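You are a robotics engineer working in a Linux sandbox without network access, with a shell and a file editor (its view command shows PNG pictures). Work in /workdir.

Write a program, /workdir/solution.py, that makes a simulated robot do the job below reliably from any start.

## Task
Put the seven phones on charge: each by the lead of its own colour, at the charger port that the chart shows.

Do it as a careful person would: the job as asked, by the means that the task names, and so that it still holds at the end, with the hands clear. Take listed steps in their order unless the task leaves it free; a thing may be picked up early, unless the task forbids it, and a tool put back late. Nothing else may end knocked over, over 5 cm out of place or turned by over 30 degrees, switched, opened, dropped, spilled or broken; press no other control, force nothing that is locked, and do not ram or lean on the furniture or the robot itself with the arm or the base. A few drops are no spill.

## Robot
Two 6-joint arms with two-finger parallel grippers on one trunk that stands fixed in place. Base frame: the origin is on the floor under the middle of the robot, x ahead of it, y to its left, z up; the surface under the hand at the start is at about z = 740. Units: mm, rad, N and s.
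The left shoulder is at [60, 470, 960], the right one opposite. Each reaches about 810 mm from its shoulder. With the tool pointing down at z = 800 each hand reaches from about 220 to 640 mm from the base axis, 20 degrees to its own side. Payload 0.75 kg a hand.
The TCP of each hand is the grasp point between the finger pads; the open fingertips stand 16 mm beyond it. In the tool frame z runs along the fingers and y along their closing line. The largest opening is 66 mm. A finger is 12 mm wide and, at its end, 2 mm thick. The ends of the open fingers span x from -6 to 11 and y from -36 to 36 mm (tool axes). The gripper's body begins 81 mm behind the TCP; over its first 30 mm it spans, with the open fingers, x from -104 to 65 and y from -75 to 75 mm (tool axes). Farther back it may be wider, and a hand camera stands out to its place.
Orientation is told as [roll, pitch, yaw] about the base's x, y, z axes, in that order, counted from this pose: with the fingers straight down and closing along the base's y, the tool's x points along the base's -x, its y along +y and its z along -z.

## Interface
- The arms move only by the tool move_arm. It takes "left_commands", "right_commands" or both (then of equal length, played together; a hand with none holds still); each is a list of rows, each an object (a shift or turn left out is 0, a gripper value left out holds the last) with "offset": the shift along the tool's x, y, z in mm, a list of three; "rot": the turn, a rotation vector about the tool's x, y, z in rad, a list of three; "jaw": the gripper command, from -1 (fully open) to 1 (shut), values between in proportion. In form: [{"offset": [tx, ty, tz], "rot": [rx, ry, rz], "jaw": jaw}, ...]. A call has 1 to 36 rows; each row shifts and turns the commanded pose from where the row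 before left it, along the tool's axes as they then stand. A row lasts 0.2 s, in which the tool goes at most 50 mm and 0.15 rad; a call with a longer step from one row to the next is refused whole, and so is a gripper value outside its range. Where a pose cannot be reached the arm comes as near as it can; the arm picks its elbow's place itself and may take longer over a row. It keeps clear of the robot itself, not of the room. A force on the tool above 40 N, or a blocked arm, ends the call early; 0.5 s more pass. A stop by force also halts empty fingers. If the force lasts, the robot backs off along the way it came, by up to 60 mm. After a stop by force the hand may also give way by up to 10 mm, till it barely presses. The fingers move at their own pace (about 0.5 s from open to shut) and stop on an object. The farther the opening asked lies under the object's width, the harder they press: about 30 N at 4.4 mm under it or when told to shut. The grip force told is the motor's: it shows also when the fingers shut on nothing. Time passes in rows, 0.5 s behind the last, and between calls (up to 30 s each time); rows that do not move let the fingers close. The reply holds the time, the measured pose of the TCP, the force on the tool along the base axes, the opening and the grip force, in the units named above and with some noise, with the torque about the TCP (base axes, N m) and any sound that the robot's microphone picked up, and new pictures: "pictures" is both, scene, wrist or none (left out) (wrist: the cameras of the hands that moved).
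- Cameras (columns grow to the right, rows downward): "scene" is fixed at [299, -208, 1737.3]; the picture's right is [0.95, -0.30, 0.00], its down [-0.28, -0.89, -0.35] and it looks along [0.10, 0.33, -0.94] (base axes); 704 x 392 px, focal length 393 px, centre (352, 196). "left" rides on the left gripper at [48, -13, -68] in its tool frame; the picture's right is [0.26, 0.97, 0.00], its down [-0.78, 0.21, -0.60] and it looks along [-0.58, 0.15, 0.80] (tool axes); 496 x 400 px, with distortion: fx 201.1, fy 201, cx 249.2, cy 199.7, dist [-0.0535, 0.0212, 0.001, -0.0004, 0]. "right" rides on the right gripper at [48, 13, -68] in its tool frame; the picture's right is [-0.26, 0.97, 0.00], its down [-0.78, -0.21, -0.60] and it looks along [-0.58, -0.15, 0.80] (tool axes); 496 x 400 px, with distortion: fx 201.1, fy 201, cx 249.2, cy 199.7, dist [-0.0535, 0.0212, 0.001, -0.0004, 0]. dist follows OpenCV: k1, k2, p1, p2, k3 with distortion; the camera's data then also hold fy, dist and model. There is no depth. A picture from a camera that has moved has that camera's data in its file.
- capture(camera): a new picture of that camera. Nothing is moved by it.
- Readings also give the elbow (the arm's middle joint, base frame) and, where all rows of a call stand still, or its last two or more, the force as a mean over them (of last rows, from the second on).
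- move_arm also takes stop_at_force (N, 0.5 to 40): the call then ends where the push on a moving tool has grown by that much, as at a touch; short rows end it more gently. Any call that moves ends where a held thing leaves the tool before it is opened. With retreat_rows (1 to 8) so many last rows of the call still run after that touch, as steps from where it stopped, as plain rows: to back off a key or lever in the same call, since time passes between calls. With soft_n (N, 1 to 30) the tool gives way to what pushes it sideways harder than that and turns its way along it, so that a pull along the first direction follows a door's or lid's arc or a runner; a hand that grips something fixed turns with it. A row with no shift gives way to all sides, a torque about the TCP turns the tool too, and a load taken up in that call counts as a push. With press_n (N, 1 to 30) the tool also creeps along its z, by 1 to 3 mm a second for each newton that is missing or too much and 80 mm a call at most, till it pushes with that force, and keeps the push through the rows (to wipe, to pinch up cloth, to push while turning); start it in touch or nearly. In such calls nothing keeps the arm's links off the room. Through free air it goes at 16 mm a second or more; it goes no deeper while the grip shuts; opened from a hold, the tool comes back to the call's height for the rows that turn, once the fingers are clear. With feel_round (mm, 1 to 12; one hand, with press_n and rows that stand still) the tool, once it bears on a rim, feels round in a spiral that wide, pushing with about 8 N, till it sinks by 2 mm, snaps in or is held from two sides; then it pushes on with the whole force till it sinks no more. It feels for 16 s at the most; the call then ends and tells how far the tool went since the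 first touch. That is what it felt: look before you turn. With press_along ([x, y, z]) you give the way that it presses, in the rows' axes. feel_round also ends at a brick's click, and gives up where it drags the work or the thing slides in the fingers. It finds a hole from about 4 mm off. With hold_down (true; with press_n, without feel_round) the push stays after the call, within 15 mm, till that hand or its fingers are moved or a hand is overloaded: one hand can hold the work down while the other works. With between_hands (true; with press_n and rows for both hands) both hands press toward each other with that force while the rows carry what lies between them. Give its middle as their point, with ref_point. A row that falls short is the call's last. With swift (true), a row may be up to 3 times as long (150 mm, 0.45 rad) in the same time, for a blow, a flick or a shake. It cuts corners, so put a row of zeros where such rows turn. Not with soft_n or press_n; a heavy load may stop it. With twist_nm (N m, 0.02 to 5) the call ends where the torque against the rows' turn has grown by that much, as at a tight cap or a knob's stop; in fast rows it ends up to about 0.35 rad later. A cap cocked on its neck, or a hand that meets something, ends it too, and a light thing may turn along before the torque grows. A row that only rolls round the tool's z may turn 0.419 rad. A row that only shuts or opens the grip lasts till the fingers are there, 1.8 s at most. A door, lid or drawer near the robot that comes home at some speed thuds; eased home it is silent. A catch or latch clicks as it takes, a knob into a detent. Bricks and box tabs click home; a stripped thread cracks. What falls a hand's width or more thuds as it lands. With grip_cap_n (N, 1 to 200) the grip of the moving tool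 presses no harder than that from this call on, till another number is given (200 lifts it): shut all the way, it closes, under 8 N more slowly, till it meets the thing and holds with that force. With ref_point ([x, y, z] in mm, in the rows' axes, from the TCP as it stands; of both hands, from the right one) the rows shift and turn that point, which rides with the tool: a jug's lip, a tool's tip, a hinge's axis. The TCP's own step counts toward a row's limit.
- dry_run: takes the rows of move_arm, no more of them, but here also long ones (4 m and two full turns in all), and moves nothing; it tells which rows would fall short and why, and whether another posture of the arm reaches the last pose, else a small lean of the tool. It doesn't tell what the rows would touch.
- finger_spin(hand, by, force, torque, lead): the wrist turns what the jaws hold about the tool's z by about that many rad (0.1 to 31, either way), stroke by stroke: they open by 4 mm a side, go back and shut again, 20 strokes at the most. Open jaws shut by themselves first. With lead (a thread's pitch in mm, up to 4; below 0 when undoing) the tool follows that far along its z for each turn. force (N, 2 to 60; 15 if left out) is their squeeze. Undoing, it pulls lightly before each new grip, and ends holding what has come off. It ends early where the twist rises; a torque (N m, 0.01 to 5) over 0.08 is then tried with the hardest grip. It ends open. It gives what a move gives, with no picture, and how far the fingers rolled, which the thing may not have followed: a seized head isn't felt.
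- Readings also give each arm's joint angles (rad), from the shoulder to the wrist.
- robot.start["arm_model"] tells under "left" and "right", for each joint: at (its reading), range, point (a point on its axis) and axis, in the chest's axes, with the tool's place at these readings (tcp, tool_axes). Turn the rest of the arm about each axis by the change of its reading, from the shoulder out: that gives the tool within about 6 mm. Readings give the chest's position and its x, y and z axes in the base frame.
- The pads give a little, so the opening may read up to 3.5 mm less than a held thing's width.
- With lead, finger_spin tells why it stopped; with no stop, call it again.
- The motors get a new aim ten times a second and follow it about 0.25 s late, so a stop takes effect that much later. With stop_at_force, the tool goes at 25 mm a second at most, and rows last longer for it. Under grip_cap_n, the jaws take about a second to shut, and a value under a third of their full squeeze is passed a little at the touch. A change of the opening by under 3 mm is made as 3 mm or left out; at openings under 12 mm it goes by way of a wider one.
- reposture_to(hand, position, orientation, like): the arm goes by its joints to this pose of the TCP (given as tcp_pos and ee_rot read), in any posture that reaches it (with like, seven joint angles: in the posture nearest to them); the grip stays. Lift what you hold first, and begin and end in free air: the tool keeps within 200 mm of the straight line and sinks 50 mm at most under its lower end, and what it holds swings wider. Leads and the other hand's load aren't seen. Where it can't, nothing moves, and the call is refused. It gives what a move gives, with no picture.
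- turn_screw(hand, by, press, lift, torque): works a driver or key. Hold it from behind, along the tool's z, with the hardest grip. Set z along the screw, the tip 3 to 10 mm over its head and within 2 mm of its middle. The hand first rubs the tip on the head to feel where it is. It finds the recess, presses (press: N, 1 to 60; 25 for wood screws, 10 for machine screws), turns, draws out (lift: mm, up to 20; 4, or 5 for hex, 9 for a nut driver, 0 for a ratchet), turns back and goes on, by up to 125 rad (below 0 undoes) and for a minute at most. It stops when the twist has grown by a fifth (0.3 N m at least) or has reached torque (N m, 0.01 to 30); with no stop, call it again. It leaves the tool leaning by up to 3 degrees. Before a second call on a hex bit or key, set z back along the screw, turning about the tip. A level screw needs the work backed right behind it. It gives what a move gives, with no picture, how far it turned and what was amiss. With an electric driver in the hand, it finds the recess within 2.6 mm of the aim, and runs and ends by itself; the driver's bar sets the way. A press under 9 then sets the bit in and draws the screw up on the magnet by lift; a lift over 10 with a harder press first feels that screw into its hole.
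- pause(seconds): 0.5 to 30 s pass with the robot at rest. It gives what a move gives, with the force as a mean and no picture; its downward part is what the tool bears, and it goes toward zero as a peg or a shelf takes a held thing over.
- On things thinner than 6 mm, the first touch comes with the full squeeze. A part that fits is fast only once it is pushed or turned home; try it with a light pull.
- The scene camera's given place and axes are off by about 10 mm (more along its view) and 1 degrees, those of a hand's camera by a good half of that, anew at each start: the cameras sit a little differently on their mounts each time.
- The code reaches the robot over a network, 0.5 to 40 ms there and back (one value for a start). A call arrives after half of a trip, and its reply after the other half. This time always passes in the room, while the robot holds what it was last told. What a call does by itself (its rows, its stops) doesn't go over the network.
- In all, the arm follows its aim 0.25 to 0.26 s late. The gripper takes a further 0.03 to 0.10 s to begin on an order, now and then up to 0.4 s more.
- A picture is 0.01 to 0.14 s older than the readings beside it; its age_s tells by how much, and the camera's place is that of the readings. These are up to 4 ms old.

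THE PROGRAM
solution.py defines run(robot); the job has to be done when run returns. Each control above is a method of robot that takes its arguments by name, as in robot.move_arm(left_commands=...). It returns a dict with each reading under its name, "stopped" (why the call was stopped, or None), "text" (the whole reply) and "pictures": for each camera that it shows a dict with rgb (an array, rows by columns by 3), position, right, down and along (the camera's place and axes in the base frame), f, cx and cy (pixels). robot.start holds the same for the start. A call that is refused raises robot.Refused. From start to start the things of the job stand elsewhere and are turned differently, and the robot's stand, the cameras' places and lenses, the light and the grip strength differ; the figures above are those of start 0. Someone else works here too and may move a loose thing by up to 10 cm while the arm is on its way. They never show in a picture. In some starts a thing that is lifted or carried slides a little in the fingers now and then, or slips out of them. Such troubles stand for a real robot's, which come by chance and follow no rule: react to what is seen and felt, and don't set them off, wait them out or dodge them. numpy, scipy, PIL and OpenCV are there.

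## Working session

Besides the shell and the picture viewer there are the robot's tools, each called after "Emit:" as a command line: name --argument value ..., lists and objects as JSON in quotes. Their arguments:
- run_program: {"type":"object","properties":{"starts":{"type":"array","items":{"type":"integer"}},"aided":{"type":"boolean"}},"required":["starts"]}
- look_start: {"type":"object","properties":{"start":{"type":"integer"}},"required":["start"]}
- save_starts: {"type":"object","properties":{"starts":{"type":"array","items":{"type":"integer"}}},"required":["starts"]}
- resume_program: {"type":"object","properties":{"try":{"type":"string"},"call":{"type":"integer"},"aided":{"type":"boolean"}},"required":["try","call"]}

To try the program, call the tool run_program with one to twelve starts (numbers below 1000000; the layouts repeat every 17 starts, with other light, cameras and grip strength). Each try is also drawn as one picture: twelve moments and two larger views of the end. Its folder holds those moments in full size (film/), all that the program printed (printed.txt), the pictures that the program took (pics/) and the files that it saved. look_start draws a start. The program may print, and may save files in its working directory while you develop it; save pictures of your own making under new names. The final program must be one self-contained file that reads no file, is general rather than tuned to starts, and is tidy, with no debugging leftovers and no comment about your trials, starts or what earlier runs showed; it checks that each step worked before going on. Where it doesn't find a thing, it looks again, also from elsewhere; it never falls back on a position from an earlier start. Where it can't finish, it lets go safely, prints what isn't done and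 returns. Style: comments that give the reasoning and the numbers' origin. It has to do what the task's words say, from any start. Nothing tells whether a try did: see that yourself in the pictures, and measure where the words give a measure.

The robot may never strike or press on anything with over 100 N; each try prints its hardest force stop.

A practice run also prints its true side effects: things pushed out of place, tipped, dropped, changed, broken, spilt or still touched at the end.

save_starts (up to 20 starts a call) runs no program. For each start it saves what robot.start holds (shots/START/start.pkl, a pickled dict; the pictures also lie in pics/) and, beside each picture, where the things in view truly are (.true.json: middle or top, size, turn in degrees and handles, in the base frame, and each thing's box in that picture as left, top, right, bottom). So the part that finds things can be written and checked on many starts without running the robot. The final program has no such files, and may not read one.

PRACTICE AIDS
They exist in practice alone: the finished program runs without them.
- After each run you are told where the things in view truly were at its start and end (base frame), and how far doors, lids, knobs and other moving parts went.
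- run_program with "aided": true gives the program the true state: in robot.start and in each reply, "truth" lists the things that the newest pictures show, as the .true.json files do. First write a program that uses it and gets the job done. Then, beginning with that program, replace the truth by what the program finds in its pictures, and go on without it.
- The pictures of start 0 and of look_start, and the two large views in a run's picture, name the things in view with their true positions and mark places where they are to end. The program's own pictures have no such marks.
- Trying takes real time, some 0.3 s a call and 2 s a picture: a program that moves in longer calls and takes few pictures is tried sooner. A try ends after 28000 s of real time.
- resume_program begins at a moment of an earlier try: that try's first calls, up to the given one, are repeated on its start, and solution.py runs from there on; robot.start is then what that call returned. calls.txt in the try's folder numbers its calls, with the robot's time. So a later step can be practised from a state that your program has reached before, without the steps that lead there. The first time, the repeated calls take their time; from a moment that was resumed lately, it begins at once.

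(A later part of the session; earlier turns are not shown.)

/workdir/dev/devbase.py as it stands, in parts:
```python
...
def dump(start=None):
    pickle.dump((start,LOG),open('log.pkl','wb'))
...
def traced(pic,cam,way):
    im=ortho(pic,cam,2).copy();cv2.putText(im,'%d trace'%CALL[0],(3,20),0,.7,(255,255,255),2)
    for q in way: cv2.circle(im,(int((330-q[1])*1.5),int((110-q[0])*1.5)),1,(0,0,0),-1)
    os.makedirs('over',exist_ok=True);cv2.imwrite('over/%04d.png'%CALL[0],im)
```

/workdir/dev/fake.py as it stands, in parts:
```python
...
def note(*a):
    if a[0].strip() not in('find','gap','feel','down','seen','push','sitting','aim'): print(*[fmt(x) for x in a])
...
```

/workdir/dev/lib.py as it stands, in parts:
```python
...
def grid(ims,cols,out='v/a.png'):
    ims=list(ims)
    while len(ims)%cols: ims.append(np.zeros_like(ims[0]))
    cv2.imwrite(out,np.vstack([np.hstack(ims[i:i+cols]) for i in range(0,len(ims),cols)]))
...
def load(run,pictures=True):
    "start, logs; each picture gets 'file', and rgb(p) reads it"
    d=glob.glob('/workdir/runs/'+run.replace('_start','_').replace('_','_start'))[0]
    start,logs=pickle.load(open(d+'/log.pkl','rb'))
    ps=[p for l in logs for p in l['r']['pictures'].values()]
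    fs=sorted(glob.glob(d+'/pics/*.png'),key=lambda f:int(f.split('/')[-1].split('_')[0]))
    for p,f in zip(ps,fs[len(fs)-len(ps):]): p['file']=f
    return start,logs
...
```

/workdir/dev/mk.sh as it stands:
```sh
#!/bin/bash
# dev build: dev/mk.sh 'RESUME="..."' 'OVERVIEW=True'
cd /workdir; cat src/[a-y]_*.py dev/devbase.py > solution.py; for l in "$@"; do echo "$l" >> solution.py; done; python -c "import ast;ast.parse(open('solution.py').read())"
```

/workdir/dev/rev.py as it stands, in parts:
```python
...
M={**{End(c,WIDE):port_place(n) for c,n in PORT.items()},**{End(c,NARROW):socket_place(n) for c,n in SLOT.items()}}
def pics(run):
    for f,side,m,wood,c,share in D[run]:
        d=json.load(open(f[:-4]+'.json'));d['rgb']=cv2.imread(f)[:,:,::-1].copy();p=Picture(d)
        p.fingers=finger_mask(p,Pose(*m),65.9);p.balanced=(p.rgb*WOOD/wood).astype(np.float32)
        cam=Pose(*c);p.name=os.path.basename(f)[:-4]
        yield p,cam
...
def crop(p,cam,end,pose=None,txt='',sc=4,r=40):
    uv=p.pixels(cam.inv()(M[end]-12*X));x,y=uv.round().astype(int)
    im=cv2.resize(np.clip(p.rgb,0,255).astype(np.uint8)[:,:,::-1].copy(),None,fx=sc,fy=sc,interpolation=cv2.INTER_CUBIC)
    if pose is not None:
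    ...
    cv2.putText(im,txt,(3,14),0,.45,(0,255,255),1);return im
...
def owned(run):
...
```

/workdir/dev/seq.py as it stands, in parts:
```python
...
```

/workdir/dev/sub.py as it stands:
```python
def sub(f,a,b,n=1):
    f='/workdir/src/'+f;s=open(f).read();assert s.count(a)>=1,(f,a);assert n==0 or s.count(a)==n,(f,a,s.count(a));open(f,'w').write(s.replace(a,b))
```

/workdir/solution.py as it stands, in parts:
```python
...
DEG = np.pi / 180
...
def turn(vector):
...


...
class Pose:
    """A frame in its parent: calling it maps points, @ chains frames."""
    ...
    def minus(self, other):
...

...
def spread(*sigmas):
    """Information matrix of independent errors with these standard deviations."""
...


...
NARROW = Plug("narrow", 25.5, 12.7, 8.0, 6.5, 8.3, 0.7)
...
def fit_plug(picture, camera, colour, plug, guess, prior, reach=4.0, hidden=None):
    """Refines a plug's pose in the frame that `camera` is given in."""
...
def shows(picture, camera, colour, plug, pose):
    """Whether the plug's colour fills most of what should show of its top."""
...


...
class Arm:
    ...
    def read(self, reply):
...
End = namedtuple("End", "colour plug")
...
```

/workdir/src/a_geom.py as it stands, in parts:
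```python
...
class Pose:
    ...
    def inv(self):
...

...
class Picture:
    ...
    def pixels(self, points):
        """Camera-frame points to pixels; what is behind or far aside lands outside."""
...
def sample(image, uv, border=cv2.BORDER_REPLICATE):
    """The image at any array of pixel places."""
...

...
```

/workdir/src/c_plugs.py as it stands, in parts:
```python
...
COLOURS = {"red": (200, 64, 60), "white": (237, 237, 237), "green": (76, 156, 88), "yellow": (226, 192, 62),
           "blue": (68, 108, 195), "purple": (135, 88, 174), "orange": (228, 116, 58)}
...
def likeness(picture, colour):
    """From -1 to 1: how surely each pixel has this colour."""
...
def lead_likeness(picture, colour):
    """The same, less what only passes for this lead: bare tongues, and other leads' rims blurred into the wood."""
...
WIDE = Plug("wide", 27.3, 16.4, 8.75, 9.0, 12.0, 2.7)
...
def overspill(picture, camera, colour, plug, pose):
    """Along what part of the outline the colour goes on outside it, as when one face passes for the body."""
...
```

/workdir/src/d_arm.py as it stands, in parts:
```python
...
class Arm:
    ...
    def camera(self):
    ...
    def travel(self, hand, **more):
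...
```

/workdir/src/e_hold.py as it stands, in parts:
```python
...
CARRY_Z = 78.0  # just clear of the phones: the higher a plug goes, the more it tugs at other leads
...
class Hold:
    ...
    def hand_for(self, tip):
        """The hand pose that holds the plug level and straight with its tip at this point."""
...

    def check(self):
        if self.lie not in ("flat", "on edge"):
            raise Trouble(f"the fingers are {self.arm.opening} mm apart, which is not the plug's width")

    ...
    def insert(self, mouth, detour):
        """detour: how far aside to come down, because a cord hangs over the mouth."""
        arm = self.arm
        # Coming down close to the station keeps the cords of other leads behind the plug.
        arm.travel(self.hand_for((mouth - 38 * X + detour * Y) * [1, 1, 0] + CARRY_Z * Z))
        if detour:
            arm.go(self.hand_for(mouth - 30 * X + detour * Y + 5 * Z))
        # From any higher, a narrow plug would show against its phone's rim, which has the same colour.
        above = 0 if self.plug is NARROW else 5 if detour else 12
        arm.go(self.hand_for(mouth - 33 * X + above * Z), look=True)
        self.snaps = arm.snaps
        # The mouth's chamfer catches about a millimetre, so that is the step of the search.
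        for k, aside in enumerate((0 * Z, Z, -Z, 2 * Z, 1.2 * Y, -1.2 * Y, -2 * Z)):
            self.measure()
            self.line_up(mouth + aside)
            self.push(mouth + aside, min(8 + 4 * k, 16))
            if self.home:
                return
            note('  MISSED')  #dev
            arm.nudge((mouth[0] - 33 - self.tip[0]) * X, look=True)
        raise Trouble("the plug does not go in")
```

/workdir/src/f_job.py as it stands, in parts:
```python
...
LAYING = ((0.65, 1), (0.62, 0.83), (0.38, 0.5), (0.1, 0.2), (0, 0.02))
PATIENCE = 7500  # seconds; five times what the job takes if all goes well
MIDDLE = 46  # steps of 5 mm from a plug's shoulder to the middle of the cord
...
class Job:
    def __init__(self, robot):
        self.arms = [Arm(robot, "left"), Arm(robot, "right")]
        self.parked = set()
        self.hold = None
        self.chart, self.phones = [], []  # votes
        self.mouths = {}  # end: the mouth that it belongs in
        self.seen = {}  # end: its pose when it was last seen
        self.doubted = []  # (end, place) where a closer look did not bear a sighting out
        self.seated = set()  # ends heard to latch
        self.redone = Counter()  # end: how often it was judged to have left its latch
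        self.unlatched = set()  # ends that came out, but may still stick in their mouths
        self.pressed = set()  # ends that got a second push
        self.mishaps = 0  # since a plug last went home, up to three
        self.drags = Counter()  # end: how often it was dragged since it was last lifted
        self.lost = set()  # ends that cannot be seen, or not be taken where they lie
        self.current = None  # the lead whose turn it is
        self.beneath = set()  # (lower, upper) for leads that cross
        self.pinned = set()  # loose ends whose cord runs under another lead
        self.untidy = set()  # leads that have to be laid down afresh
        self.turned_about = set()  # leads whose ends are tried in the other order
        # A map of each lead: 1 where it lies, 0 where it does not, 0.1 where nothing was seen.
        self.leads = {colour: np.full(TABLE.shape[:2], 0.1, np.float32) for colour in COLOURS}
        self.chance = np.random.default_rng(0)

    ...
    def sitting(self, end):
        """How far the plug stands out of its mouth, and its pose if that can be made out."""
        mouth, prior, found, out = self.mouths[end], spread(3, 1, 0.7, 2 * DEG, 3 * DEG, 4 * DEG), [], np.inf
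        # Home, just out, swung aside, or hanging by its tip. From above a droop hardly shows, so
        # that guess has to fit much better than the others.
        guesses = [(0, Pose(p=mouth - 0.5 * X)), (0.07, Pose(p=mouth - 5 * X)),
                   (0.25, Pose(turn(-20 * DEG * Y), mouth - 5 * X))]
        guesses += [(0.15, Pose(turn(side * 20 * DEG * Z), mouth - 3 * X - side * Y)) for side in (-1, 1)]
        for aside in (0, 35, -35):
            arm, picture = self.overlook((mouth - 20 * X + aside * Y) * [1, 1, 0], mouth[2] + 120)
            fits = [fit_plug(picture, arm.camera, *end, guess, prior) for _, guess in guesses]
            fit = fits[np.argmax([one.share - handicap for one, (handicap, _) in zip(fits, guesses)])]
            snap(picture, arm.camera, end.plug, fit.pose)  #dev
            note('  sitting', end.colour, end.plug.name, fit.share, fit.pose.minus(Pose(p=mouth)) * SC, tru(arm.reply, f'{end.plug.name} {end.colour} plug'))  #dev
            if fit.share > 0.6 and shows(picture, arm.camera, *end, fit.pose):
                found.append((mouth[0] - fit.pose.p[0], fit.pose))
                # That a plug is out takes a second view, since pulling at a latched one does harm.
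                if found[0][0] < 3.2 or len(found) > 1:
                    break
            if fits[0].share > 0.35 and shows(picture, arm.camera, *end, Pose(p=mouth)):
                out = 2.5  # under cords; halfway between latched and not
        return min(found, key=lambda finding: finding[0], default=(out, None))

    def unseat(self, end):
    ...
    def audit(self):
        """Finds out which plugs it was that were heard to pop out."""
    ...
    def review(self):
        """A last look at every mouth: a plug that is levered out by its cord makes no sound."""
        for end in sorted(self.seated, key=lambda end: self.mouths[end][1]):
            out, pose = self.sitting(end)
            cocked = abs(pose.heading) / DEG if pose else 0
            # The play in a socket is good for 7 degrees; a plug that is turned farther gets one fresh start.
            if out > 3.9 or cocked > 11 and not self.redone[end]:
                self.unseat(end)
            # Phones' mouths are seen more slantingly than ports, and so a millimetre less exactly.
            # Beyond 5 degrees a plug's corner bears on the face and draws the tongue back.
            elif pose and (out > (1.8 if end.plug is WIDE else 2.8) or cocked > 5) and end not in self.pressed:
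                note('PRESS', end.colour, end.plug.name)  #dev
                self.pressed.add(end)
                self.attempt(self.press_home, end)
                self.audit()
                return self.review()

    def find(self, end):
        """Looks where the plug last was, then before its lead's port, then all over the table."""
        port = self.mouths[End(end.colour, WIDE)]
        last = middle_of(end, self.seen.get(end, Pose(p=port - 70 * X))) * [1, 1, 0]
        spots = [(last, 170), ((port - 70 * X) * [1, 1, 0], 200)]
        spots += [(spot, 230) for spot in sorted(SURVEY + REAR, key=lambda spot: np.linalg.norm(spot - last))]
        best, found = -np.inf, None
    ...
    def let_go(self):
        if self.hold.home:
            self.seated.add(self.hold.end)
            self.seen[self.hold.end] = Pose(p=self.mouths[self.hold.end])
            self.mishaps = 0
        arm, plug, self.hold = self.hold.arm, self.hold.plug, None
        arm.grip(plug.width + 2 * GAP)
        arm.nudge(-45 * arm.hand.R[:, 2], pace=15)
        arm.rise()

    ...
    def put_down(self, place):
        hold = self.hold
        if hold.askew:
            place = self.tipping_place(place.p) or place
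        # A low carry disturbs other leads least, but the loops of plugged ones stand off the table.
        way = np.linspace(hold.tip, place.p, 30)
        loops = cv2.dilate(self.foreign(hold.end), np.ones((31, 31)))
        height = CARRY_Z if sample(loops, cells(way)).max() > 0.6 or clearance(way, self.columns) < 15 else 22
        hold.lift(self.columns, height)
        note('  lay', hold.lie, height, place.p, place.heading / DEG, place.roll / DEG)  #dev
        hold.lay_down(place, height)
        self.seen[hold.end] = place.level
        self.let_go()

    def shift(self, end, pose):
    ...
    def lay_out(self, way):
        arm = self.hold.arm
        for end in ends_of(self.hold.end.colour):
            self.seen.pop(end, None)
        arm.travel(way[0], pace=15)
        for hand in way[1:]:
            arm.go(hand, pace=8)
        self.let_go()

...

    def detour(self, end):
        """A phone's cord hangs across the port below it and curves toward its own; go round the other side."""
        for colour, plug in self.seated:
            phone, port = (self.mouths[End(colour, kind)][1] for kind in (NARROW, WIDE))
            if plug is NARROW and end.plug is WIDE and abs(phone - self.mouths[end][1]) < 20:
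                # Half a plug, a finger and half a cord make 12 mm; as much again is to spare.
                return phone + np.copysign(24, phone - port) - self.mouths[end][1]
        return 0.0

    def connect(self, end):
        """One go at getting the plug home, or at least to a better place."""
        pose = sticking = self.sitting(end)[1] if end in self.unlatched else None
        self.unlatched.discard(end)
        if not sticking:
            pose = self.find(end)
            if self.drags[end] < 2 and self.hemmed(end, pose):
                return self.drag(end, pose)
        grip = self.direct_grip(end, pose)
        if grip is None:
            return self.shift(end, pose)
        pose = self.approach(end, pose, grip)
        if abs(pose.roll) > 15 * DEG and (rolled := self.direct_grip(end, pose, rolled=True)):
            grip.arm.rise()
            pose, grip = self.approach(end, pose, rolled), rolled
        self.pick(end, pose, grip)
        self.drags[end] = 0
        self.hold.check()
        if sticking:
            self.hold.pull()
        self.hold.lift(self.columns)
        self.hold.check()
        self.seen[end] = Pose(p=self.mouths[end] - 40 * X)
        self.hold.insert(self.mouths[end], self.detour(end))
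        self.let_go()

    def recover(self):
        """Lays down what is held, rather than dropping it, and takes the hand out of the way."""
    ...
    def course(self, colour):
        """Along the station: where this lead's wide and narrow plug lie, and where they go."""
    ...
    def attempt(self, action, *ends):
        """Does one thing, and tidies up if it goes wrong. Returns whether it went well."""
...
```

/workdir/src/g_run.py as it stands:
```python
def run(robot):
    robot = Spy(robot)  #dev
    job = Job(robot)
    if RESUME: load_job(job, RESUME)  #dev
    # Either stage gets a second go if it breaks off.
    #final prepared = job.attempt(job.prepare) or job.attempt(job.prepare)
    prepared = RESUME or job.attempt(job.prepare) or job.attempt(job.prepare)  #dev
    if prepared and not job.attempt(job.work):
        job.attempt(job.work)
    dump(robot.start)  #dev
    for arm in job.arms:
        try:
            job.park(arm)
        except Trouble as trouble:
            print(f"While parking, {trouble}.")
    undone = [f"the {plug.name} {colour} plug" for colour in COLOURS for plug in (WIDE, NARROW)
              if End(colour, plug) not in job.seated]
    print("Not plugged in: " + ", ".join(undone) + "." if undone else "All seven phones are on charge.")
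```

View /workdir/v/a.png

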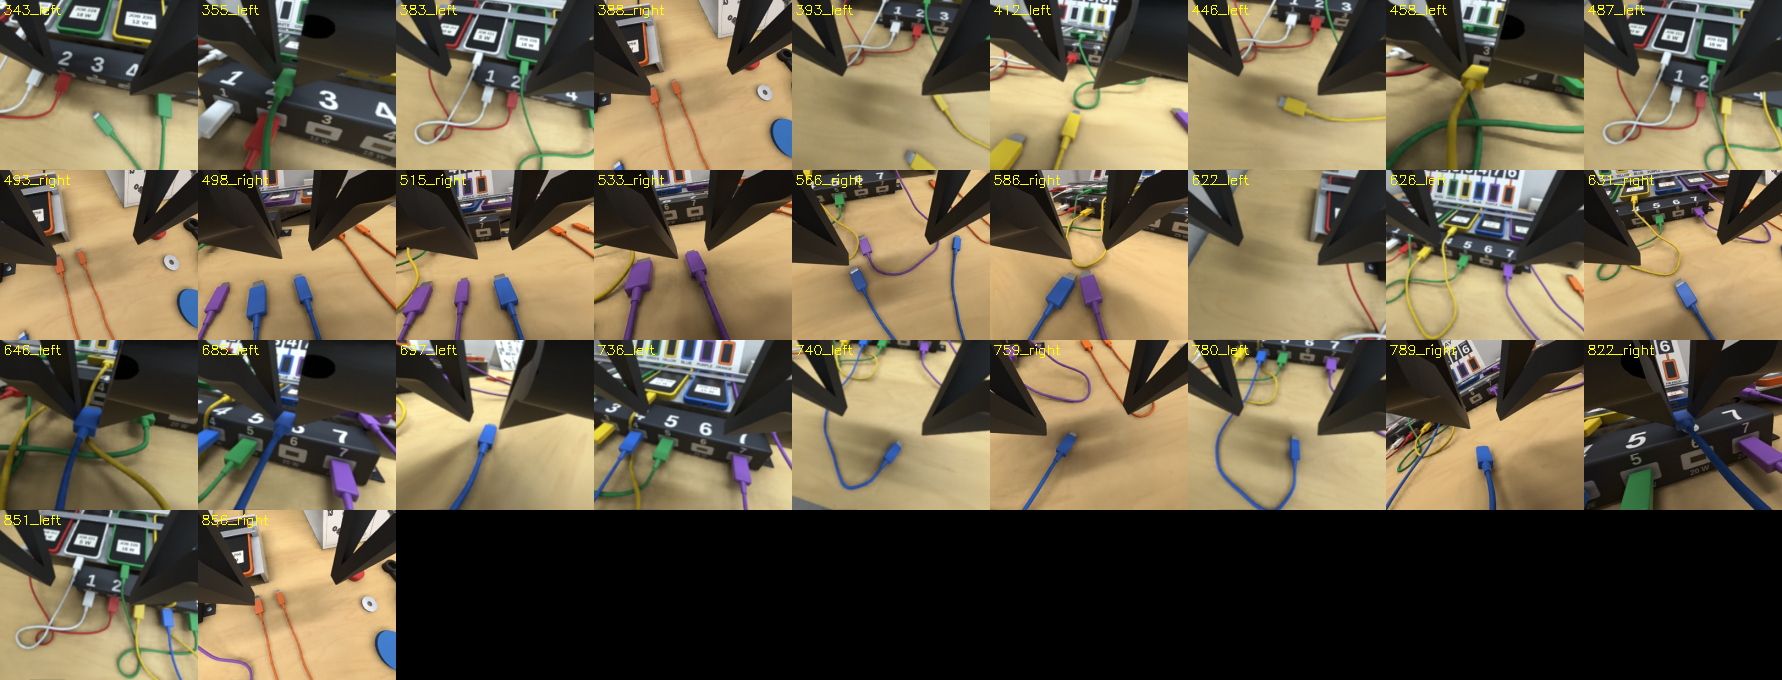

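```bash
cd /workdir; cat runs/043_start225/pics/375_*.json | head -c 700; echo; ls runs/043_start225/pics | grep png | sort -n | awk -F_ '$1>300 && $1<400' | tr '\n' ' '; echo; sed -n 310,362p runs/043_start225/calls.txt | tr '\n' ';' | sed 's/ s move_arm//g'; echo; tail -1 runs/043_start220/calls.txt; head -3 runs/043_start220/calls.txt; ls runs/043_start225/pics | grep png | sort -n | head -12 | tr '\n' ' '; cat dev/devbase.py | sed -n 1,30p
```

```text
{"position": [424.0, -51.8, 872.7], "right": [0.3314, 0.9311, 0.1528], "down": [0.3764, -0.279, 0.8834], "along": [0.8651, -0.2352, -0.4429], "f": 201.1, "cx": 249.2, "cy": 199.7, "fy": 201.0, "dist": [-0.0535, 0.0212, 0.001, -0.0004, 0], "model": "radial", "age_s": 0.039}
314_right.png 315_right.png 318_left.png 319_left.png 335_right.png 337_right.png 340_right.png 352_right.png 353_right.png 375_right.png 378_right.png 379_right.png 380_right.png 381_right.png 382_right.png 383_right.png 384_right.png 385_right.png 388_left.png 389_left.png 390_left.png 391_left.png 392_left.png 393_left.png 394_left.png 395_left.png 398_right.png 399_right.png 
310 636.3;311 637.7;312 639.0;313 640.3;314 641.6;315 643.0;316 644.3;317 645.4;318 646.5;319 647.7;320 648.8;321 649.9;322 651.1;323 652.2;324 654.0;325 654.7;326 658.0;327 659.4;328 660.9;329 662.0;330 663.6;331 665.6;332 667.3;333 670.2;334 673.2;335 676.0;336 678.2;337 681.9;338 684.6;339 687.3;340 689.5;341 691.8;342 694.4;343 696.6;344 698.5;345 702.6;346 706.7;347 711.3;348 712.6;349 714.2;350 715.9;351 717.2;352 718.5;353 719.8;354 721.1;355 722.5;356 724.2;357 725.7;358 730.1;359 733.6;360 737.9;361 742.4;362 743.7;
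1139 2112.0 s move_arm
1 2.1 s move_arm
2 4.7 s move_arm
3 6.0 s move_arm
000_left.png 000_right.png 000_scene.png 002_right.png 003_right.png 005_right.png 006_right.png 008_right.png 009_right.png 010_right.png 015_left.png 016_left.png 

import pickle, time, os, sys, gzip
np.set_printoptions(suppress=True, linewidth=200, precision=2, legacy='1.25')
SC=np.r_[1,1,1,57.3,57.3,57.3]
RESUME=None;CAP=1000;OVERVIEW=False;DBG=[];LOG=[];SNAPS=[];NOTE=[];CALL=[0]
class Spy:
    """records every call"""
    def __init__(s,robot): s.robot=robot;s.start=robot.start;s.Refused=robot.Refused;s.n=0
    def __getattr__(s,name):
        f=getattr(s.robot,name)
        def g(**k):
            r=f(**k);s.n+=1;CALL[0]=s.n
            LOG.append(dict(n=s.n,name=name,args=k,r=dict(r,pictures={c:{a:b for a,b in p.items() if a!='rgb'} for c,p in r['pictures'].items()})));return r
        return g
def fmt(x):
    if isinstance(x,(float,np.floating)): return '%.2f'%x
    if isinstance(x,tuple): return '('+' '.join(fmt(y) for y in x)+')'
    return str(x)
def note(*a):
    with open('notes.txt','a') as f: f.write('#%d '%CALL[0]+' '.join(fmt(x) for x in a)+'\n')
def show(pic,cam,items,sc=3,box=None):
    im=cv2.resize(pic.rgb[:,:,::-1],None,fx=sc,fy=sc,interpolation=cv2.INTER_CUBIC).clip(0,255).astype(np.uint8)
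    for plug,pose in items:
        e=plug_outline(plug,(pose.inv()@cam).p);uv=pic.pixels(cam.inv()(pose(e.points)))
        for u in uv[::2]: cv2.circle(im,(int((u[0]+.5)*sc),int((u[1]+.5)*sc)),1,(255,255,0) if plug is WIDE else (255,0,255),-1)
        u=pic.pixels(cam.inv()(pose([plug.tongue,0,0])));cv2.circle(im,(int((u[0]+.5)*sc),int((u[1]+.5)*sc)),1,(0,0,255),-1)
    if box:
        u=pic.pixels(cam.inv()(items[0][1]([-8,0,0])));im=cv2.getRectSubPix(im,(box*sc,box*sc),(float(u[0]*sc),float(u[1]*sc)))
    return im[::-1,::-1].copy()
```

```bash
cd /workdir; python dev/seq.py 043_225 338 384 1 6 0.8
```

```text
11
```

View /workdir/v/a.png

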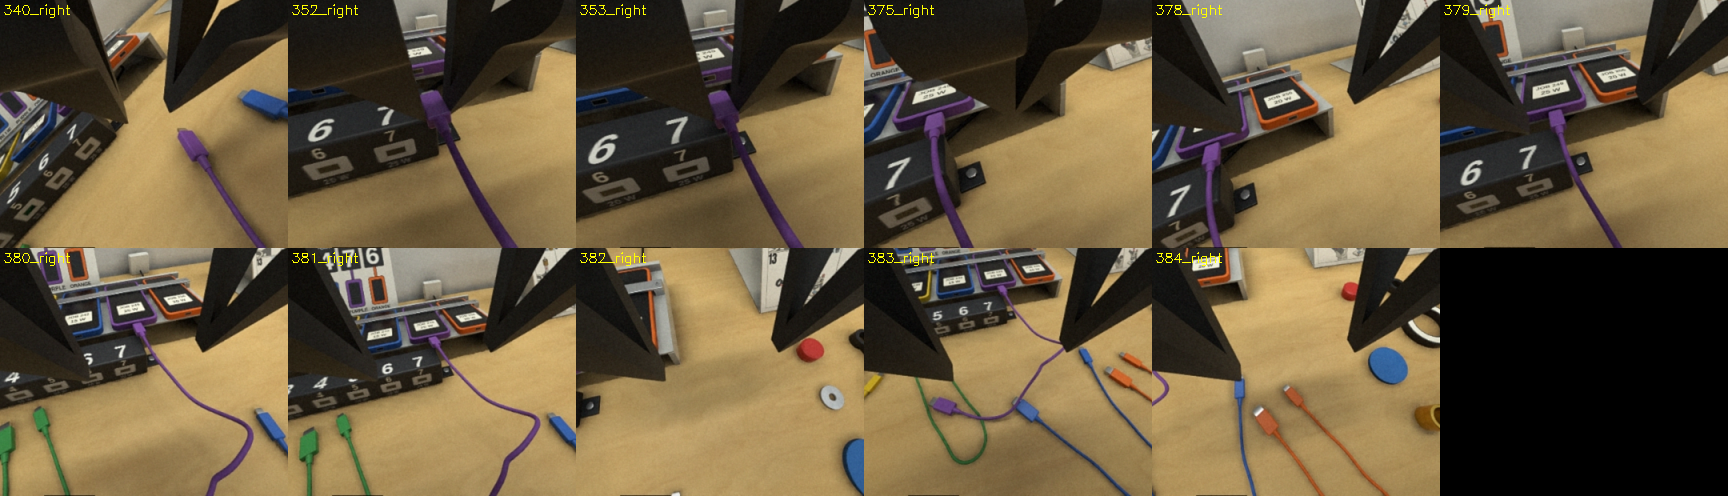

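```bash
cd /workdir; cp solution.py old/solution_final_043b.py; cmp solution.py old/solution_final_043.py && echo same; printf 'def run(robot):\n    print(robot.start["clock"])\n' > solution.py; sed -n 296,332p runs/043_start225/calls.txt | tr '\n' ';' | sed 's/ s move_arm//g'
```

```text
same
296 615.2;297 616.5;298 617.9;299 619.2;300 620.3;301 621.6;302 623.6;303 626.7;304 628.0;305 629.5;306 631.0;307 632.4;308 633.7;309 635.0;310 636.3;311 637.7;312 639.0;313 640.3;314 641.6;315 643.0;316 644.3;317 645.4;318 646.5;319 647.7;320 648.8;321 649.9;322 651.1;323 652.2;324 654.0;325 654.7;326 658.0;327 659.4;328 660.9;329 662.0;330 663.6;331 665.6;332 667.3;
```

Emit:
resume_program --try "043_start223" --call 932

```text
start 223: the program ran to its end; ended at 1686 s after 0 calls; force stops 8, the hardest at 40 N; side effects: none; picture: runs/044_start223/film.png
truly, at the start (base frame, mm): red lead middle [339.0, 298.0, 742.0]; wide red plug middle [449.0, 303.0, 744.0], turned -99.0 degrees; narrow red plug middle [440.0, 258.0, 744.0], turned -99.0 degrees; white lead middle [412.0, 377.0, 742.0]; wide white plug middle [485.0, 460.0, 744.0], turned -54.0 degrees; narrow white plug middle [511.0, 422.0, 744.0], turned -54.0 degrees; green lead middle [379.0, 160.0, 743.0]; wide green plug middle [488.0, 155.0, 744.0], turned -104.0 degrees; narrow green plug middle [475.0, 111.0, 744.0], turned -102.0 degrees; yellow lead middle [286.0, 169.0, 743.0]; wide yellow plug middle [395.0, 201.0, 744.0], turned -84.0 degrees; narrow yellow plug middle [390.0, 155.0, 744.0], turned -85.0 degrees; blue lead middle [305.0, -130.0, 742.0]; wide blue plug middle [401.0, -78.0, 744.0], turned -74.0 degrees; narrow blue plug middle [412.0, -123.0, 744.0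], turned -74.0 degrees; purple lead middle [295.0, -28.0, 742.0]
truly, at the end (base frame, mm): red lead middle [448.0, 275.0, 762.0]; wide red plug middle [500.0, 182.0, 760.0], turned -91.0 degrees; narrow red plug middle [550.0, 342.0, 796.0], turned -89.0 degrees; white lead middle [442.0, 281.0, 764.0]; wide white plug middle [500.0, 228.0, 760.0], turned -90.0 degrees; narrow white plug middle [550.0, 258.0, 795.0], turned -90.0 degrees; green lead middle [448.0, 125.0, 757.0]; wide green plug middle [500.0, 44.0, 760.0], turned -90.0 degrees; narrow green plug middle [550.0, 174.0, 795.0], turned -90.0 degrees; yellow lead middle [452.0, 85.0, 755.0]; wide yellow plug middle [500.0, 136.0, 760.0], turned -91.0 degrees; narrow yellow plug middle [550.0, 90.0, 795.0], turned -90.0 degrees; blue lead middle [430.0, 19.0, 758.0]; wide blue plug middle [498.0, 89.0, 760.0], turned -86.0 degrees; narrow blue plug middle [549.0, 6.0, 795.0], turned -89.0 degrees; purple lead middle [438.0, -105.0, 765.0]
1686.5
```

```bash
cd /workdir; cp old/solution_final_043.py solution.py; cat > dev/rev2.py <<'E'
exec(open('/workdir/dev/rev.py').read())
ims=[]
end=End('red',NARROW);mouth=M[end]
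for p,cam in list(pics('043_start220'))[-3:]:
    prior=spread(3, 1, 0.7, 2 * DEG, 3 * DEG, 4 * DEG)
    for droop,yaw,out in((0,0,.5),(20,0,5),(20,-12,5),(20,12,5),(28,0,5),(28,-12,5),(28,12,5)):
        R=turn(yaw*DEG*Z)@turn(-droop*DEG*Y)
        g=Pose(R,mouth+1.5*X-R@X*(end.plug.tongue)) if droop else Pose(p=mouth-.5*X)
        f=fit_plug(p,cam,*end,g,prior)
        note(p.name,droop,yaw,f.share,f.pose.minus(Pose(p=mouth))*SC,shows(p,cam,*end,f.pose))
        ims.append(crop(p,cam,end,f.pose,f'{droop} {yaw} {f.share:.2f}',sc=3))
grid(ims,7)
E
python dev/rev2.py
```

```text
1207_left 0 0 0.50 [ -0.01   0.35  -0.32  -0.43  -0.35 -10.81] True
1207_left 20 0 0.91 [ -4.99   1.3   -2.49  -0.8  -21.82 -12.8 ] True
1207_left 20 -12 0.91 [ -5.01   1.24  -2.51  -1.43 -21.95 -13.23] True
1207_left 20 12 0.10 [ -5.53  -1.29  -2.24   1.05 -20.01   3.95] True
1207_left 28 0 0.99 [ -5.4    1.36  -3.2   -1.56 -31.21 -12.98] True
1207_left 28 -12 0.97 [ -5.42   1.31  -3.2   -2.48 -31.   -13.28] True
1207_left 28 12 0.09 [ -5.8   -1.43  -3.04   1.58 -27.8    3.73] True
1208_left 0 0 0.25 [-2.08  1.15 -0.07  0.49  0.71  3.99] True
1208_left 20 0 0.37 [ -4.56   1.93  -2.57  -0.54 -18.69  -9.32] True
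1208_left 20 -12 0.70 [ -4.41   1.47  -2.83  -2.44 -24.13 -14.09] True
1208_left 20 12 0.12 [ -5.17  -1.09  -2.26   1.98 -19.82   7.98] False
1208_left 28 0 0.91 [ -5.1    1.54  -3.52  -0.49 -31.56 -11.4 ] True
1208_left 28 -12 0.84 [ -4.9    1.49  -3.38  -1.57 -30.41 -12.13] True
1208_left 28 12 0.12 [ -5.28  -0.7   -3.11   2.74 -28.15   8.41] True
1209_left 0 0 0.38 [-0.9  -0.29 -0.15  0.3  -0.45 -4.38] True
1209_left 20 0 0.49 [ -5.32   1.14  -2.34   0.26 -19.77  -9.48] True
1209_left 20 -12 0.50 [ -5.44   1.41  -2.9    1.1  -23.98 -12.64] True
1209_left 20 12 0.15 [ -5.69  -0.92  -2.14   1.73 -19.02   8.41] True
1209_left 28 0 0.63 [ -5.62   1.72  -3.4    1.65 -29.97 -12.33] True
1209_left 28 -12 0.78 [ -5.73   1.8   -3.55   0.65 -32.01 -13.12] True
1209_left 28 12 0.13 [ -6.02  -0.81  -2.93   2.47 -26.25   6.78] True
```

View /workdir/v/a.png

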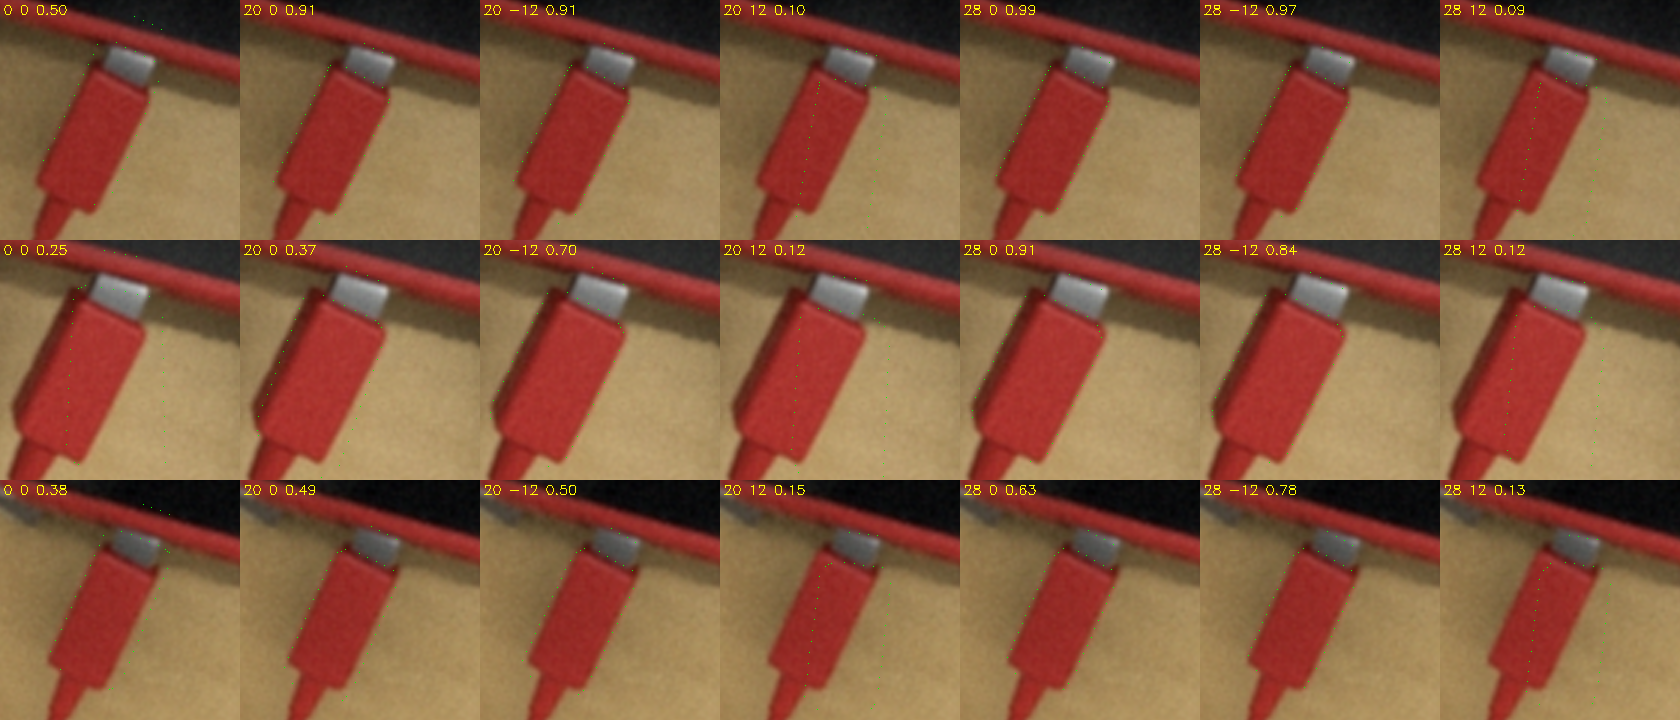

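```bash
cd /workdir; cat > dev/rev3.py <<'E'
exec(open('/workdir/dev/rev.py').read())
rows=[]
prior=spread(3, 1, 0.7, 2 * DEG, 3 * DEG, 4 * DEG)
for run in sorted(D)[int(sys.argv[1])::2]:
  for p,cam,end in owned(run):
    mouth=M[end]
    G=[Pose(p=mouth-.5*X),Pose(p=mouth-5*X)]+[Pose(turn(s*20*DEG*Z),mouth-3*X-s*Y) for s in(-1,1)]
    for droop,yaw in((15,0),(27,0),(27,-12),(27,12)):
        R=turn(yaw*DEG*Z)@turn(-droop*DEG*Y);G.append(Pose(R,mouth+1.5*X-R@X*end.plug.tongue))
    F=[fit_plug(p,cam,*end,g,prior) for g in G]
    strip=np.mgrid[-4:-1.4:4j,-3:3:5j,0:1].reshape(3,-1).T+mouth+end.plug.height/2*Z
    uv=p.pixels(cam.inv()(strip))
    ownc=(sample(likeness(p,end.colour),uv)>0).mean();anyc=(np.max([sample(likeness(p,c),uv) for c in COLOURS if c!='white' or end.colour=='white'],0)>0).mean()
    rows.append((run,p.name,end.colour,end.plug.name,[f.share for f in F],[f.pose.minus(Pose(p=mouth))*SC for f in F],[overspill(p,cam,*end,f.pose) for f in F],ownc,anyc))
pickle.dump(rows,open(f'/workdir/v/rev3_{sys.argv[1]}.pkl','wb'))
E
export OMP_NUM_THREADS=1; time (python dev/rev3.py 0 & python dev/rev3.py 1; wait)
python - <<'E'
import pickle,numpy as np
np.set_printoptions(suppress=True,precision=2,linewidth=200)
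R=pickle.load(open('/workdir/v/rev3_0.pkl','rb'))+pickle.load(open('/workdir/v/rev3_1.pkl','rb'))
print(len(R))
for r in sorted(R):
    s=np.array(r[4])
    if s[0]<.7 or s[4:].max()>s[0]-.02 or r[7]<.7: print(r[0][4:],r[1],r[2],r[3],s,r[5][0][[0,5]],r[5][4+s[4:].argmax()][[0,4,5]],'%.2f %.2f'%r[7:])
E
```

```text
325
start205 801_left blue wide [0.91 0.7  0.16 0.22 0.34 0.39 0.15 0.2 ] [-0.36 -0.2 ] [ -6.12 -26.65  -1.99] 0.40 0.95
start205 805_left red wide [0.71 0.56 0.41 0.41 0.72 0.49 0.61 0.32] [-0.71 -1.87] [ -3.19 -14.8   -1.36] 1.00 1.00
start206 862_left red wide [0.73 0.46 0.39 0.34 0.8  0.32 0.61 0.59] [-0.44 -1.21] [ -1.25 -15.4    0.08] 1.00 1.00
start207 1139_left green wide [0.56 0.5  0.23 0.23 0.21 0.06 0.13 0.18] [ 0.11 -0.63] [ -9.46 -13.82  -2.23] 1.00 1.00
start207 1143_left yellow narrow [1.   1.   0.72 0.   1.   0.71 0.94 0.  ] [-1.69 -1.46] [ -0.26 -14.34   0.05] 0.05 0.05
start207 1148_left green narrow [0.57 0.62 0.07 0.21 0.35 0.34 0.16 0.26] [-0.71 -0.27] [ -6.6  -14.07   2.06] 1.00 1.00
start208 922_left blue wide [0.7  0.39 0.28 0.26 0.4  0.38 0.28 0.29] [-0.16 -0.33] [ -5.07 -15.43   0.33] 0.60 1.00
start208 924_left yellow wide [0.83 0.69 0.29 0.23 0.88 0.4  0.09 0.4 ] [-0.68  0.45] [ -0.42 -13.35   0.33] 1.00 1.00
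start209 865_left blue wide [0.82 0.67 0.12 0.12 0.3  0.31 0.08 0.26] [-0.65  0.26] [ -4.22 -26.7   -3.86] 0.35 0.95
start210 949_left blue wide [0.68 0.44 0.2  0.2  0.18 0.24 0.26 0.18] [-0.88  0.19] [ -6.73 -28.44 -10.65] 0.35 0.85
start211 858_left blue wide [0.61 0.51 0.15 0.14 0.41 0.41 0.03 0.12] [-0.95  0.69] [ -6.84 -14.91   0.8 ] 0.75 0.95
start212 773_left red wide [0.77 0.56 0.39 0.4  0.76 0.7  0.53 0.57] [-0.58 -0.5 ] [ -1.41 -16.25   0.77] 1.00 1.00
start213 916_left blue wide [0.47 0.39 0.07 0.14 0.42 0.39 0.03 0.16] [ 0.01 -0.03] [ -6.82 -14.78   0.2 ] 0.80 0.90
start214 775_left blue wide [0.57 0.36 0.12 0.12 0.3  0.31 0.19 0.23] [-0.44 -0.53] [ -4.41 -25.38  -0.27] 0.60 0.85
start215 811_left green narrow [0.56 0.37 0.09 0.1  0.34 0.34 0.35 0.35] [-0.96 -0.61] [ -0.63 -27.21  -3.06] 1.00 1.00
start215 812_left green narrow [0.93 0.93 0.2  0.16 0.27 0.52 0.1  0.49] [ 0.06 -0.84] [ -2.49 -26.7    6.96] 0.00 0.00
start216 815_left blue wide [0.7  0.44 0.36 0.11 0.43 0.32 0.4  0.16] [-0.23  0.46] [ -8.34 -15.03  -0.59] 0.85 0.85
start216 817_left yellow wide [0.91 0.74 0.27 0.14 0.9  0.44 0.1  0.44] [-0.65 -0.04] [ -0.47 -13.07  -0.16] 1.00 1.00
start217 897_left red wide [0.74 0.53 0.46 0.4  0.96 0.67 0.54 0.65] [-0.4  -1.45] [ -1.31 -14.68  -0.53] 1.00 1.00
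start218 728_left blue wide [0.7  0.4  0.16 0.17 0.24 0.28 0.22 0.3 ] [-0.53  0.51] [ -7.37 -25.95   8.13] 0.80 0.85
start218 732_left red wide [0.63 0.53 0.33 0.3  0.74 0.43 0.59 0.46] [-0.45 -0.44] [ -4.09 -14.62  -0.35] 1.00 1.00
start219 1030_left blue wide [0.65 0.46 0.35 0.14 0.3  0.08 0.17 0.15] [-0.21  0.18] [ -6.67 -12.78  -0.28] 1.00 1.00
start220 1195_right orange wide [0.74 0.48 0.02 0.21 0.28 0.14 0.18 0.22] [-0.9   2.17] [ -5.65 -14.33   1.56] 0.50 0.90
start220 1198_left blue narrow [0.88 0.88 0.57 0.   0.11 0.5  0.21 0.3 ] [-1.35  1.86] [ -3.97 -26.15   3.59] 0.00 0.00
start220 1201_left yellow narrow [1.   1.   0.5  0.05 0.3  0.33 0.32 0.24] [-0.63 -0.88] [ -5.68 -26.33   1.69] 0.00 0.00
start220 1207_left red narrow [0.5  0.36 0.57 0.04 0.79 0.99 0.97 0.09] [ -0.01 -10.81] [ -5.36 -30.05 -12.98] 0.00 0.00
start220 1208_left red narrow [0.25 0.25 0.41 0.1  0.37 0.88 0.82 0.1 ] [-2.08  3.99] [ -5.05 -31.1  -11.58] 0.00 0.00
start220 1209_left red narrow [0.38 0.47 0.37 0.12 0.46 0.51 0.76 0.13] [-0.9  -4.38] [ -5.7  -31.67 -13.06] 0.00 0.00
start221 786_left blue wide [0.67 0.49 0.1  0.23 0.48 0.59 0.32 0.27] [-0.52 -0.38] [ -0.8  -25.4   -1.79] 0.50 0.80
start221 790_left red wide [0.81 0.56 0.38 0.29 0.99 0.45 0.62 0.63] [-0.67 -1.72] [ -1.63 -16.36  -1.2 ] 1.00 1.00
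start223 992_left blue wide [0.95 0.95 0.22 0.99 0.26 0.52 0.07 0.42] [-2.62  3.27] [ -1.21 -25.6    1.93] 0.50 0.50
start224 801_left blue wide [0.65 0.63 0.15 0.1  0.65 0.56 0.56 0.45] [-0.19  0.51] [ -6.66 -14.07   0.2 ] 0.90 0.90
start224 803_left yellow wide [0.92 0.76 0.26 0.24 0.9  0.49 0.55 0.43] [-0.74 -0.3 ] [ -0.53 -13.48  -0.27] 1.00 1.00
start226 854_right orange wide [0.79 0.61 0.12 0.13 0.23 0.16 0.28 0.12] [-0.73  0.96] [ -1.47 -27.41 -11.71] 0.25 0.85
start226 859_left blue wide [0.7  0.35 0.09 0.3  0.3  0.34 0.22 0.3 ] [-0.47  1.15] [ -7.4  -26.79   1.96] 0.65 0.85
start226 862_left green narrow [0.63 0.49 0.15 0.15 0.33 0.41 0.54 0.43] [-0.31 -0.12] [  1.43 -28.19  -1.16] 1.00 1.00
real	0m53.203s
user	1m41.953s
sys	0m0.777s
```

```bash
cd /workdir; python - <<'E'
exec(open('dev/sub.py').read())
sub('f_job.py','''        guesses = [(0, Pose(p=mouth - 0.5 * X)), (0.07, Pose(p=mouth - 5 * X)),
                   (0.25, Pose(turn(-20 * DEG * Y), mouth - 5 * X))]
        guesses += [(0.15, Pose(turn(side * 20 * DEG * Z), mouth - 3 * X - side * Y)) for side in (-1, 1)]
''','''        guesses = [(0, Pose(p=mouth - 0.5 * X)), (0.07, Pose(p=mouth - 5 * X))]
        guesses += [(0.15, Pose(turn(side * 20 * DEG * Z), mouth - 3 * X - side * Y)) for side in (-1, 1)]
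        for droop, heading in np.array([(15, 0), (27, 0), (27, -12), (27, 12)]) * DEG:
            tip = Pose(turn(heading * Z) @ turn(-droop * Y), mouth + 1.5 * X)
            guesses.append((0.25, tip @ Pose(p=-end.plug.tongue * X)))
        shoulder = mouth + end.plug.height / 2 * Z + np.mgrid[-4:-1, -3:4, 0:1].reshape(3, -1).T
''')
sub('f_job.py','''            if fits[0].share > 0.35 and shows(picture, arm.camera, *end, Pose(p=mouth)):
                out = 2.5  # under cords; halfway between latched and not
''','''            # Where a bare tongue shows in the shoulder's place, the plug is out whatever fits.
            uv = picture.pixels(arm.camera.inv()(shoulder))
            colours = COLOURS.keys() - ({"white"} - {end.colour})
            clad = (np.max([sample(likeness(picture, colour), uv) for colour in colours], 0) > 0).mean() > 0.3
            if clad and fits[0].share > 0.35 and shows(picture, arm.camera, *end, Pose(p=mouth)):
                out = 2.5  # under cords; halfway between latched and not
''')
sub('f_job.py','''            cocked = abs(pose.heading) / DEG if pose else 0
            # The play in a socket is good for 7 degrees; a plug that is turned farther gets one fresh start.
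            if out > 3.9 or cocked > 11 and not self.redone[end]:
                self.unseat(end)
            # Phones' mouths are seen more slantingly than ports, and so a millimetre less exactly.
            # Beyond 5 degrees a plug's corner bears on the face and draws the tongue back.
            elif pose and (out > (1.8 if end.plug is WIDE else 2.8) or cocked > 5) and end not in self.pressed:
                note('PRESS', end.colour, end.plug.name)  #dev
                self.pressed.add(end)
                self.attempt(self.press_home, end)
                self.audit()
                return self.review()
''','''            cocked = abs(pose.heading) / DEG if pose else 0
            # Phones' mouths are seen more slantingly than ports, and so a millimetre less exactly.
            proud = pose and out > (1.8 if end.plug is WIDE else 2.8)
            # The play in a socket is good for 7 degrees; a plug that is turned farther gets one fresh start.
            if out > 3.9 or cocked > 11 and not self.redone[end]:
                self.unseat(end)
            # Beyond 5 degrees a plug's corner bears on the face and draws the tongue back.
            elif (proud or cocked > 5) and end not in self.pressed:
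                note('PRESS', end.colour, end.plug.name)  #dev
                self.pressed.add(end)
                self.attempt(self.press_home, end)
                self.audit()
                return self.review()
            # What a second push does not cure is a cord that is pinched behind the plug's shoulder.
            elif proud and self.redone[end] < 2:
                self.unseat(end)
            elif proud:
                print(f"The {end.plug.name} {end.colour} plug has latched, but stands {out:.1f} mm off its mouth.")
''')
sub('f_job.py','''        self.unlatched = set()  # ends that came out, but may still stick in their mouths
''','''        self.unlatched = set()  # ends that are not latched, but may stick in their mouths
        self.other_side = set()  # ends that have to go round a hanging cord on the unusual side
''')
sub('f_job.py','''    def detour(self, end):
        """A phone's cord hangs across the port below it and curves toward its own; go round the other side."""
        for colour, plug in self.seated:
            phone, port = (self.mouths[End(colour, kind)][1] for kind in (NARROW, WIDE))
            if plug is NARROW and end.plug is WIDE and abs(phone - self.mouths[end][1]) < 20:
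                # Half a plug, a finger and half a cord make 12 mm; as much again is to spare.
                return phone + np.copysign(24, phone - port) - self.mouths[end][1]
        return 0.0
''','''    def overhanging(self, end):
        """The lead whose cord hangs from its phone across this end's port, or None."""
        return next((other.colour for other in self.seated if other.plug is NARROW and end.plug is WIDE
                     and abs(self.mouths[other] - self.mouths[end])[1] < 20), None)

    def detour(self, end):
        """How far aside to come down. A hanging cord mostly curves toward its own port, so go the other way."""
        if not (colour := self.overhanging(end)):
            return 0.0
        _, _, port, phone = self.course(colour)
        # Half a plug, a finger and half a cord make 12 mm; as much again is to spare.
        return phone + np.copysign(24, phone - port) * (-1 if end in self.other_side else 1) - self.mouths[end][1]

    def choose_side(self, end, colour):
        """Looks below the held plug: set down on the hanging cord, it would carry that to the port and pinch it."""
        arm, mouth, areas = self.hold.arm, self.mouths[end], []
        for _ in range(2):
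            arm.travel(self.hold.hand_above(mouth + self.detour(end) * Y), look=True)
            picture = arm.picture()
            # Farther back than this, the cord has sunk below the plug's way.
            below = np.mgrid[-55:-19, -11:12, 30:31].reshape(3, -1).T + (mouth[1] + self.detour(end)) * Y
            areas.append((sample(lead_likeness(picture, colour), picture.pixels(arm.camera.inv()(below))) > 0).sum())
            note('  below', colour, self.detour(end), areas[-1])  #dev
            traced(picture, arm.camera, below[[0, 22, -1, -23, 0]].astype(float))  #dev
            if areas[-1] < max(areas[0], 16):  # square mm
                return
            self.other_side ^= {end}
''')
sub('f_job.py','''        self.unlatched.discard(end)
        if not sticking:
            pose = self.find(end)
''','''        if not sticking:
            self.unlatched.discard(end)
            pose = self.find(end)
''')
sub('f_job.py','''        self.seen[end] = Pose(p=self.mouths[end] - 40 * X)
        self.hold.insert(''','''        self.seen[end] = Pose(p=self.mouths[end] - 40 * X)
        if colour := self.overhanging(end):
            self.choose_side(end, colour)
        self.unlatched.add(end)  # if the fingers slide off in the push, it stays in its mouth
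        self.hold.insert(''')
sub('f_job.py','''            self.seated.add(self.hold.end)
''','''            self.seated.add(self.hold.end)
            self.unlatched.discard(self.hold.end)
''')
sub('f_job.py','''        self.seen[hold.end] = place.level
''','''        self.seen[hold.end] = place.level
        self.unlatched.discard(hold.end)
''')
sub('f_job.py','''            self.seen.pop(end, None)
''','''            self.seen.pop(end, None)
            self.unlatched.discard(end)
''')
sub('f_job.py','''PATIENCE = 7500  # seconds; five times what the job takes if all goes well''','''PATIENCE = 5500  # seconds; four times what the job takes if all goes well''')
sub('e_hold.py','''        # Coming down close to the station keeps the cords of other leads behind the plug.
        arm.travel(self.hand_for((mouth - 38 * X + detour * Y) * [1, 1, 0] + CARRY_Z * Z))
''','''        arm.travel(self.hand_above(mouth + detour * Y))
''')
sub('e_hold.py','''    def check(self):
''','''    def hand_above(self, mouth):
        """Where to come down from; so close to the station, the cords of other leads stay behind the plug."""
        return self.hand_for((mouth - 38 * X) * [1, 1, 0] + CARRY_Z * Z)

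    def check(self):
''')
sub('g_run.py','''    for arm in job.arms:
        try:''','''    for arm in 2 * job.arms:  # an arm that stops short gets a second go
        try:''')
E
grep -n "def traced" -A8 dev/devbase.py; grep -n "def __bool__\|def __len__" src/*.py
dev/mk.sh 'def _w(job,w=Job.work):' '    if not job.seated:' '        job.seated=set(job.mouths);job.arms[0].snaps=14' '        for e in job.mouths: job.seen[e]=Pose(p=job.mouths[e])' '    w(job)' 'Job.work=_w'
```

```text
76:def traced(pic,cam,way):
77-    im=ortho(pic,cam,2).copy();cv2.putText(im,'%d trace'%CALL[0],(3,20),0,.7,(255,255,255),2)
78-    for q in way: cv2.circle(im,(int((330-q[1])*1.5),int((110-q[0])*1.5)),1,(0,0,0),-1)
79-    os.makedirs('over',exist_ok=True);cv2.imwrite('over/%04d.png'%CALL[0],im)
```

Emit:
resume_program --try "043_start223" --call 932

```text
start 223: the program ran to its end; ended at 1838 s after 71 calls; force stops 1, the hardest at 40 N; side effects: none; picture: runs/045_start223/film.png
truly, at the start (base frame, mm): red lead middle [339.0, 298.0, 742.0]; wide red plug middle [449.0, 303.0, 744.0], turned -99.0 degrees; narrow red plug middle [440.0, 258.0, 744.0], turned -99.0 degrees; white lead middle [412.0, 377.0, 742.0]; wide white plug middle [485.0, 460.0, 744.0], turned -54.0 degrees; narrow white plug middle [511.0, 422.0, 744.0], turned -54.0 degrees; green lead middle [379.0, 160.0, 743.0]; wide green plug middle [488.0, 155.0, 744.0], turned -104.0 degrees; narrow green plug middle [475.0, 111.0, 744.0], turned -102.0 degrees; yellow lead middle [286.0, 169.0, 743.0]; wide yellow plug middle [395.0, 201.0, 744.0], turned -84.0 degrees; narrow yellow plug middle [390.0, 155.0, 744.0], turned -85.0 degrees; blue lead middle [305.0, -130.0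, 742.0]; wide blue plug middle [401.0, -78.0, 744.0], turned -74.0 degrees; narrow blue plug middle [412.0, -123.0, 744.0], turned -74.0 degrees; purple lead middle [295.0, -28.0, 742.0]
truly, at the end (base frame, mm): red lead middle [448.0, 275.0, 762.0]; wide red plug middle [500.0, 182.0, 760.0], turned -91.0 degrees; narrow red plug middle [550.0, 342.0, 796.0], turned -89.0 degrees; white lead middle [442.0, 281.0, 764.0]; wide white plug middle [500.0, 228.0, 760.0], turned -90.0 degrees; narrow white plug middle [550.0, 258.0, 795.0], turned -90.0 degrees; green lead middle [448.0, 125.0, 757.0]; wide green plug middle [500.0, 44.0, 760.0], turned -90.0 degrees; narrow green plug middle [550.0, 174.0, 795.0], turned -90.0 degrees; yellow lead middle [452.0, 85.0, 755.0]; wide yellow plug middle [500.0, 136.0, 760.0], turned -91.0 degrees; narrow yellow plug middle [550.0, 90.0, 795.0], turned -90.0 degrees; blue lead middle [431.0, 20.0, 758.0]; wide blue plug middle [499.0, 89.0, 760.0], turned -85.0 degrees; narrow blue plug middle [549.0, 6.0, 795.0], turned -88.0 degrees; purple lead middle [438.0, -105.0, 765.0]
All seven phones are on charge.
```

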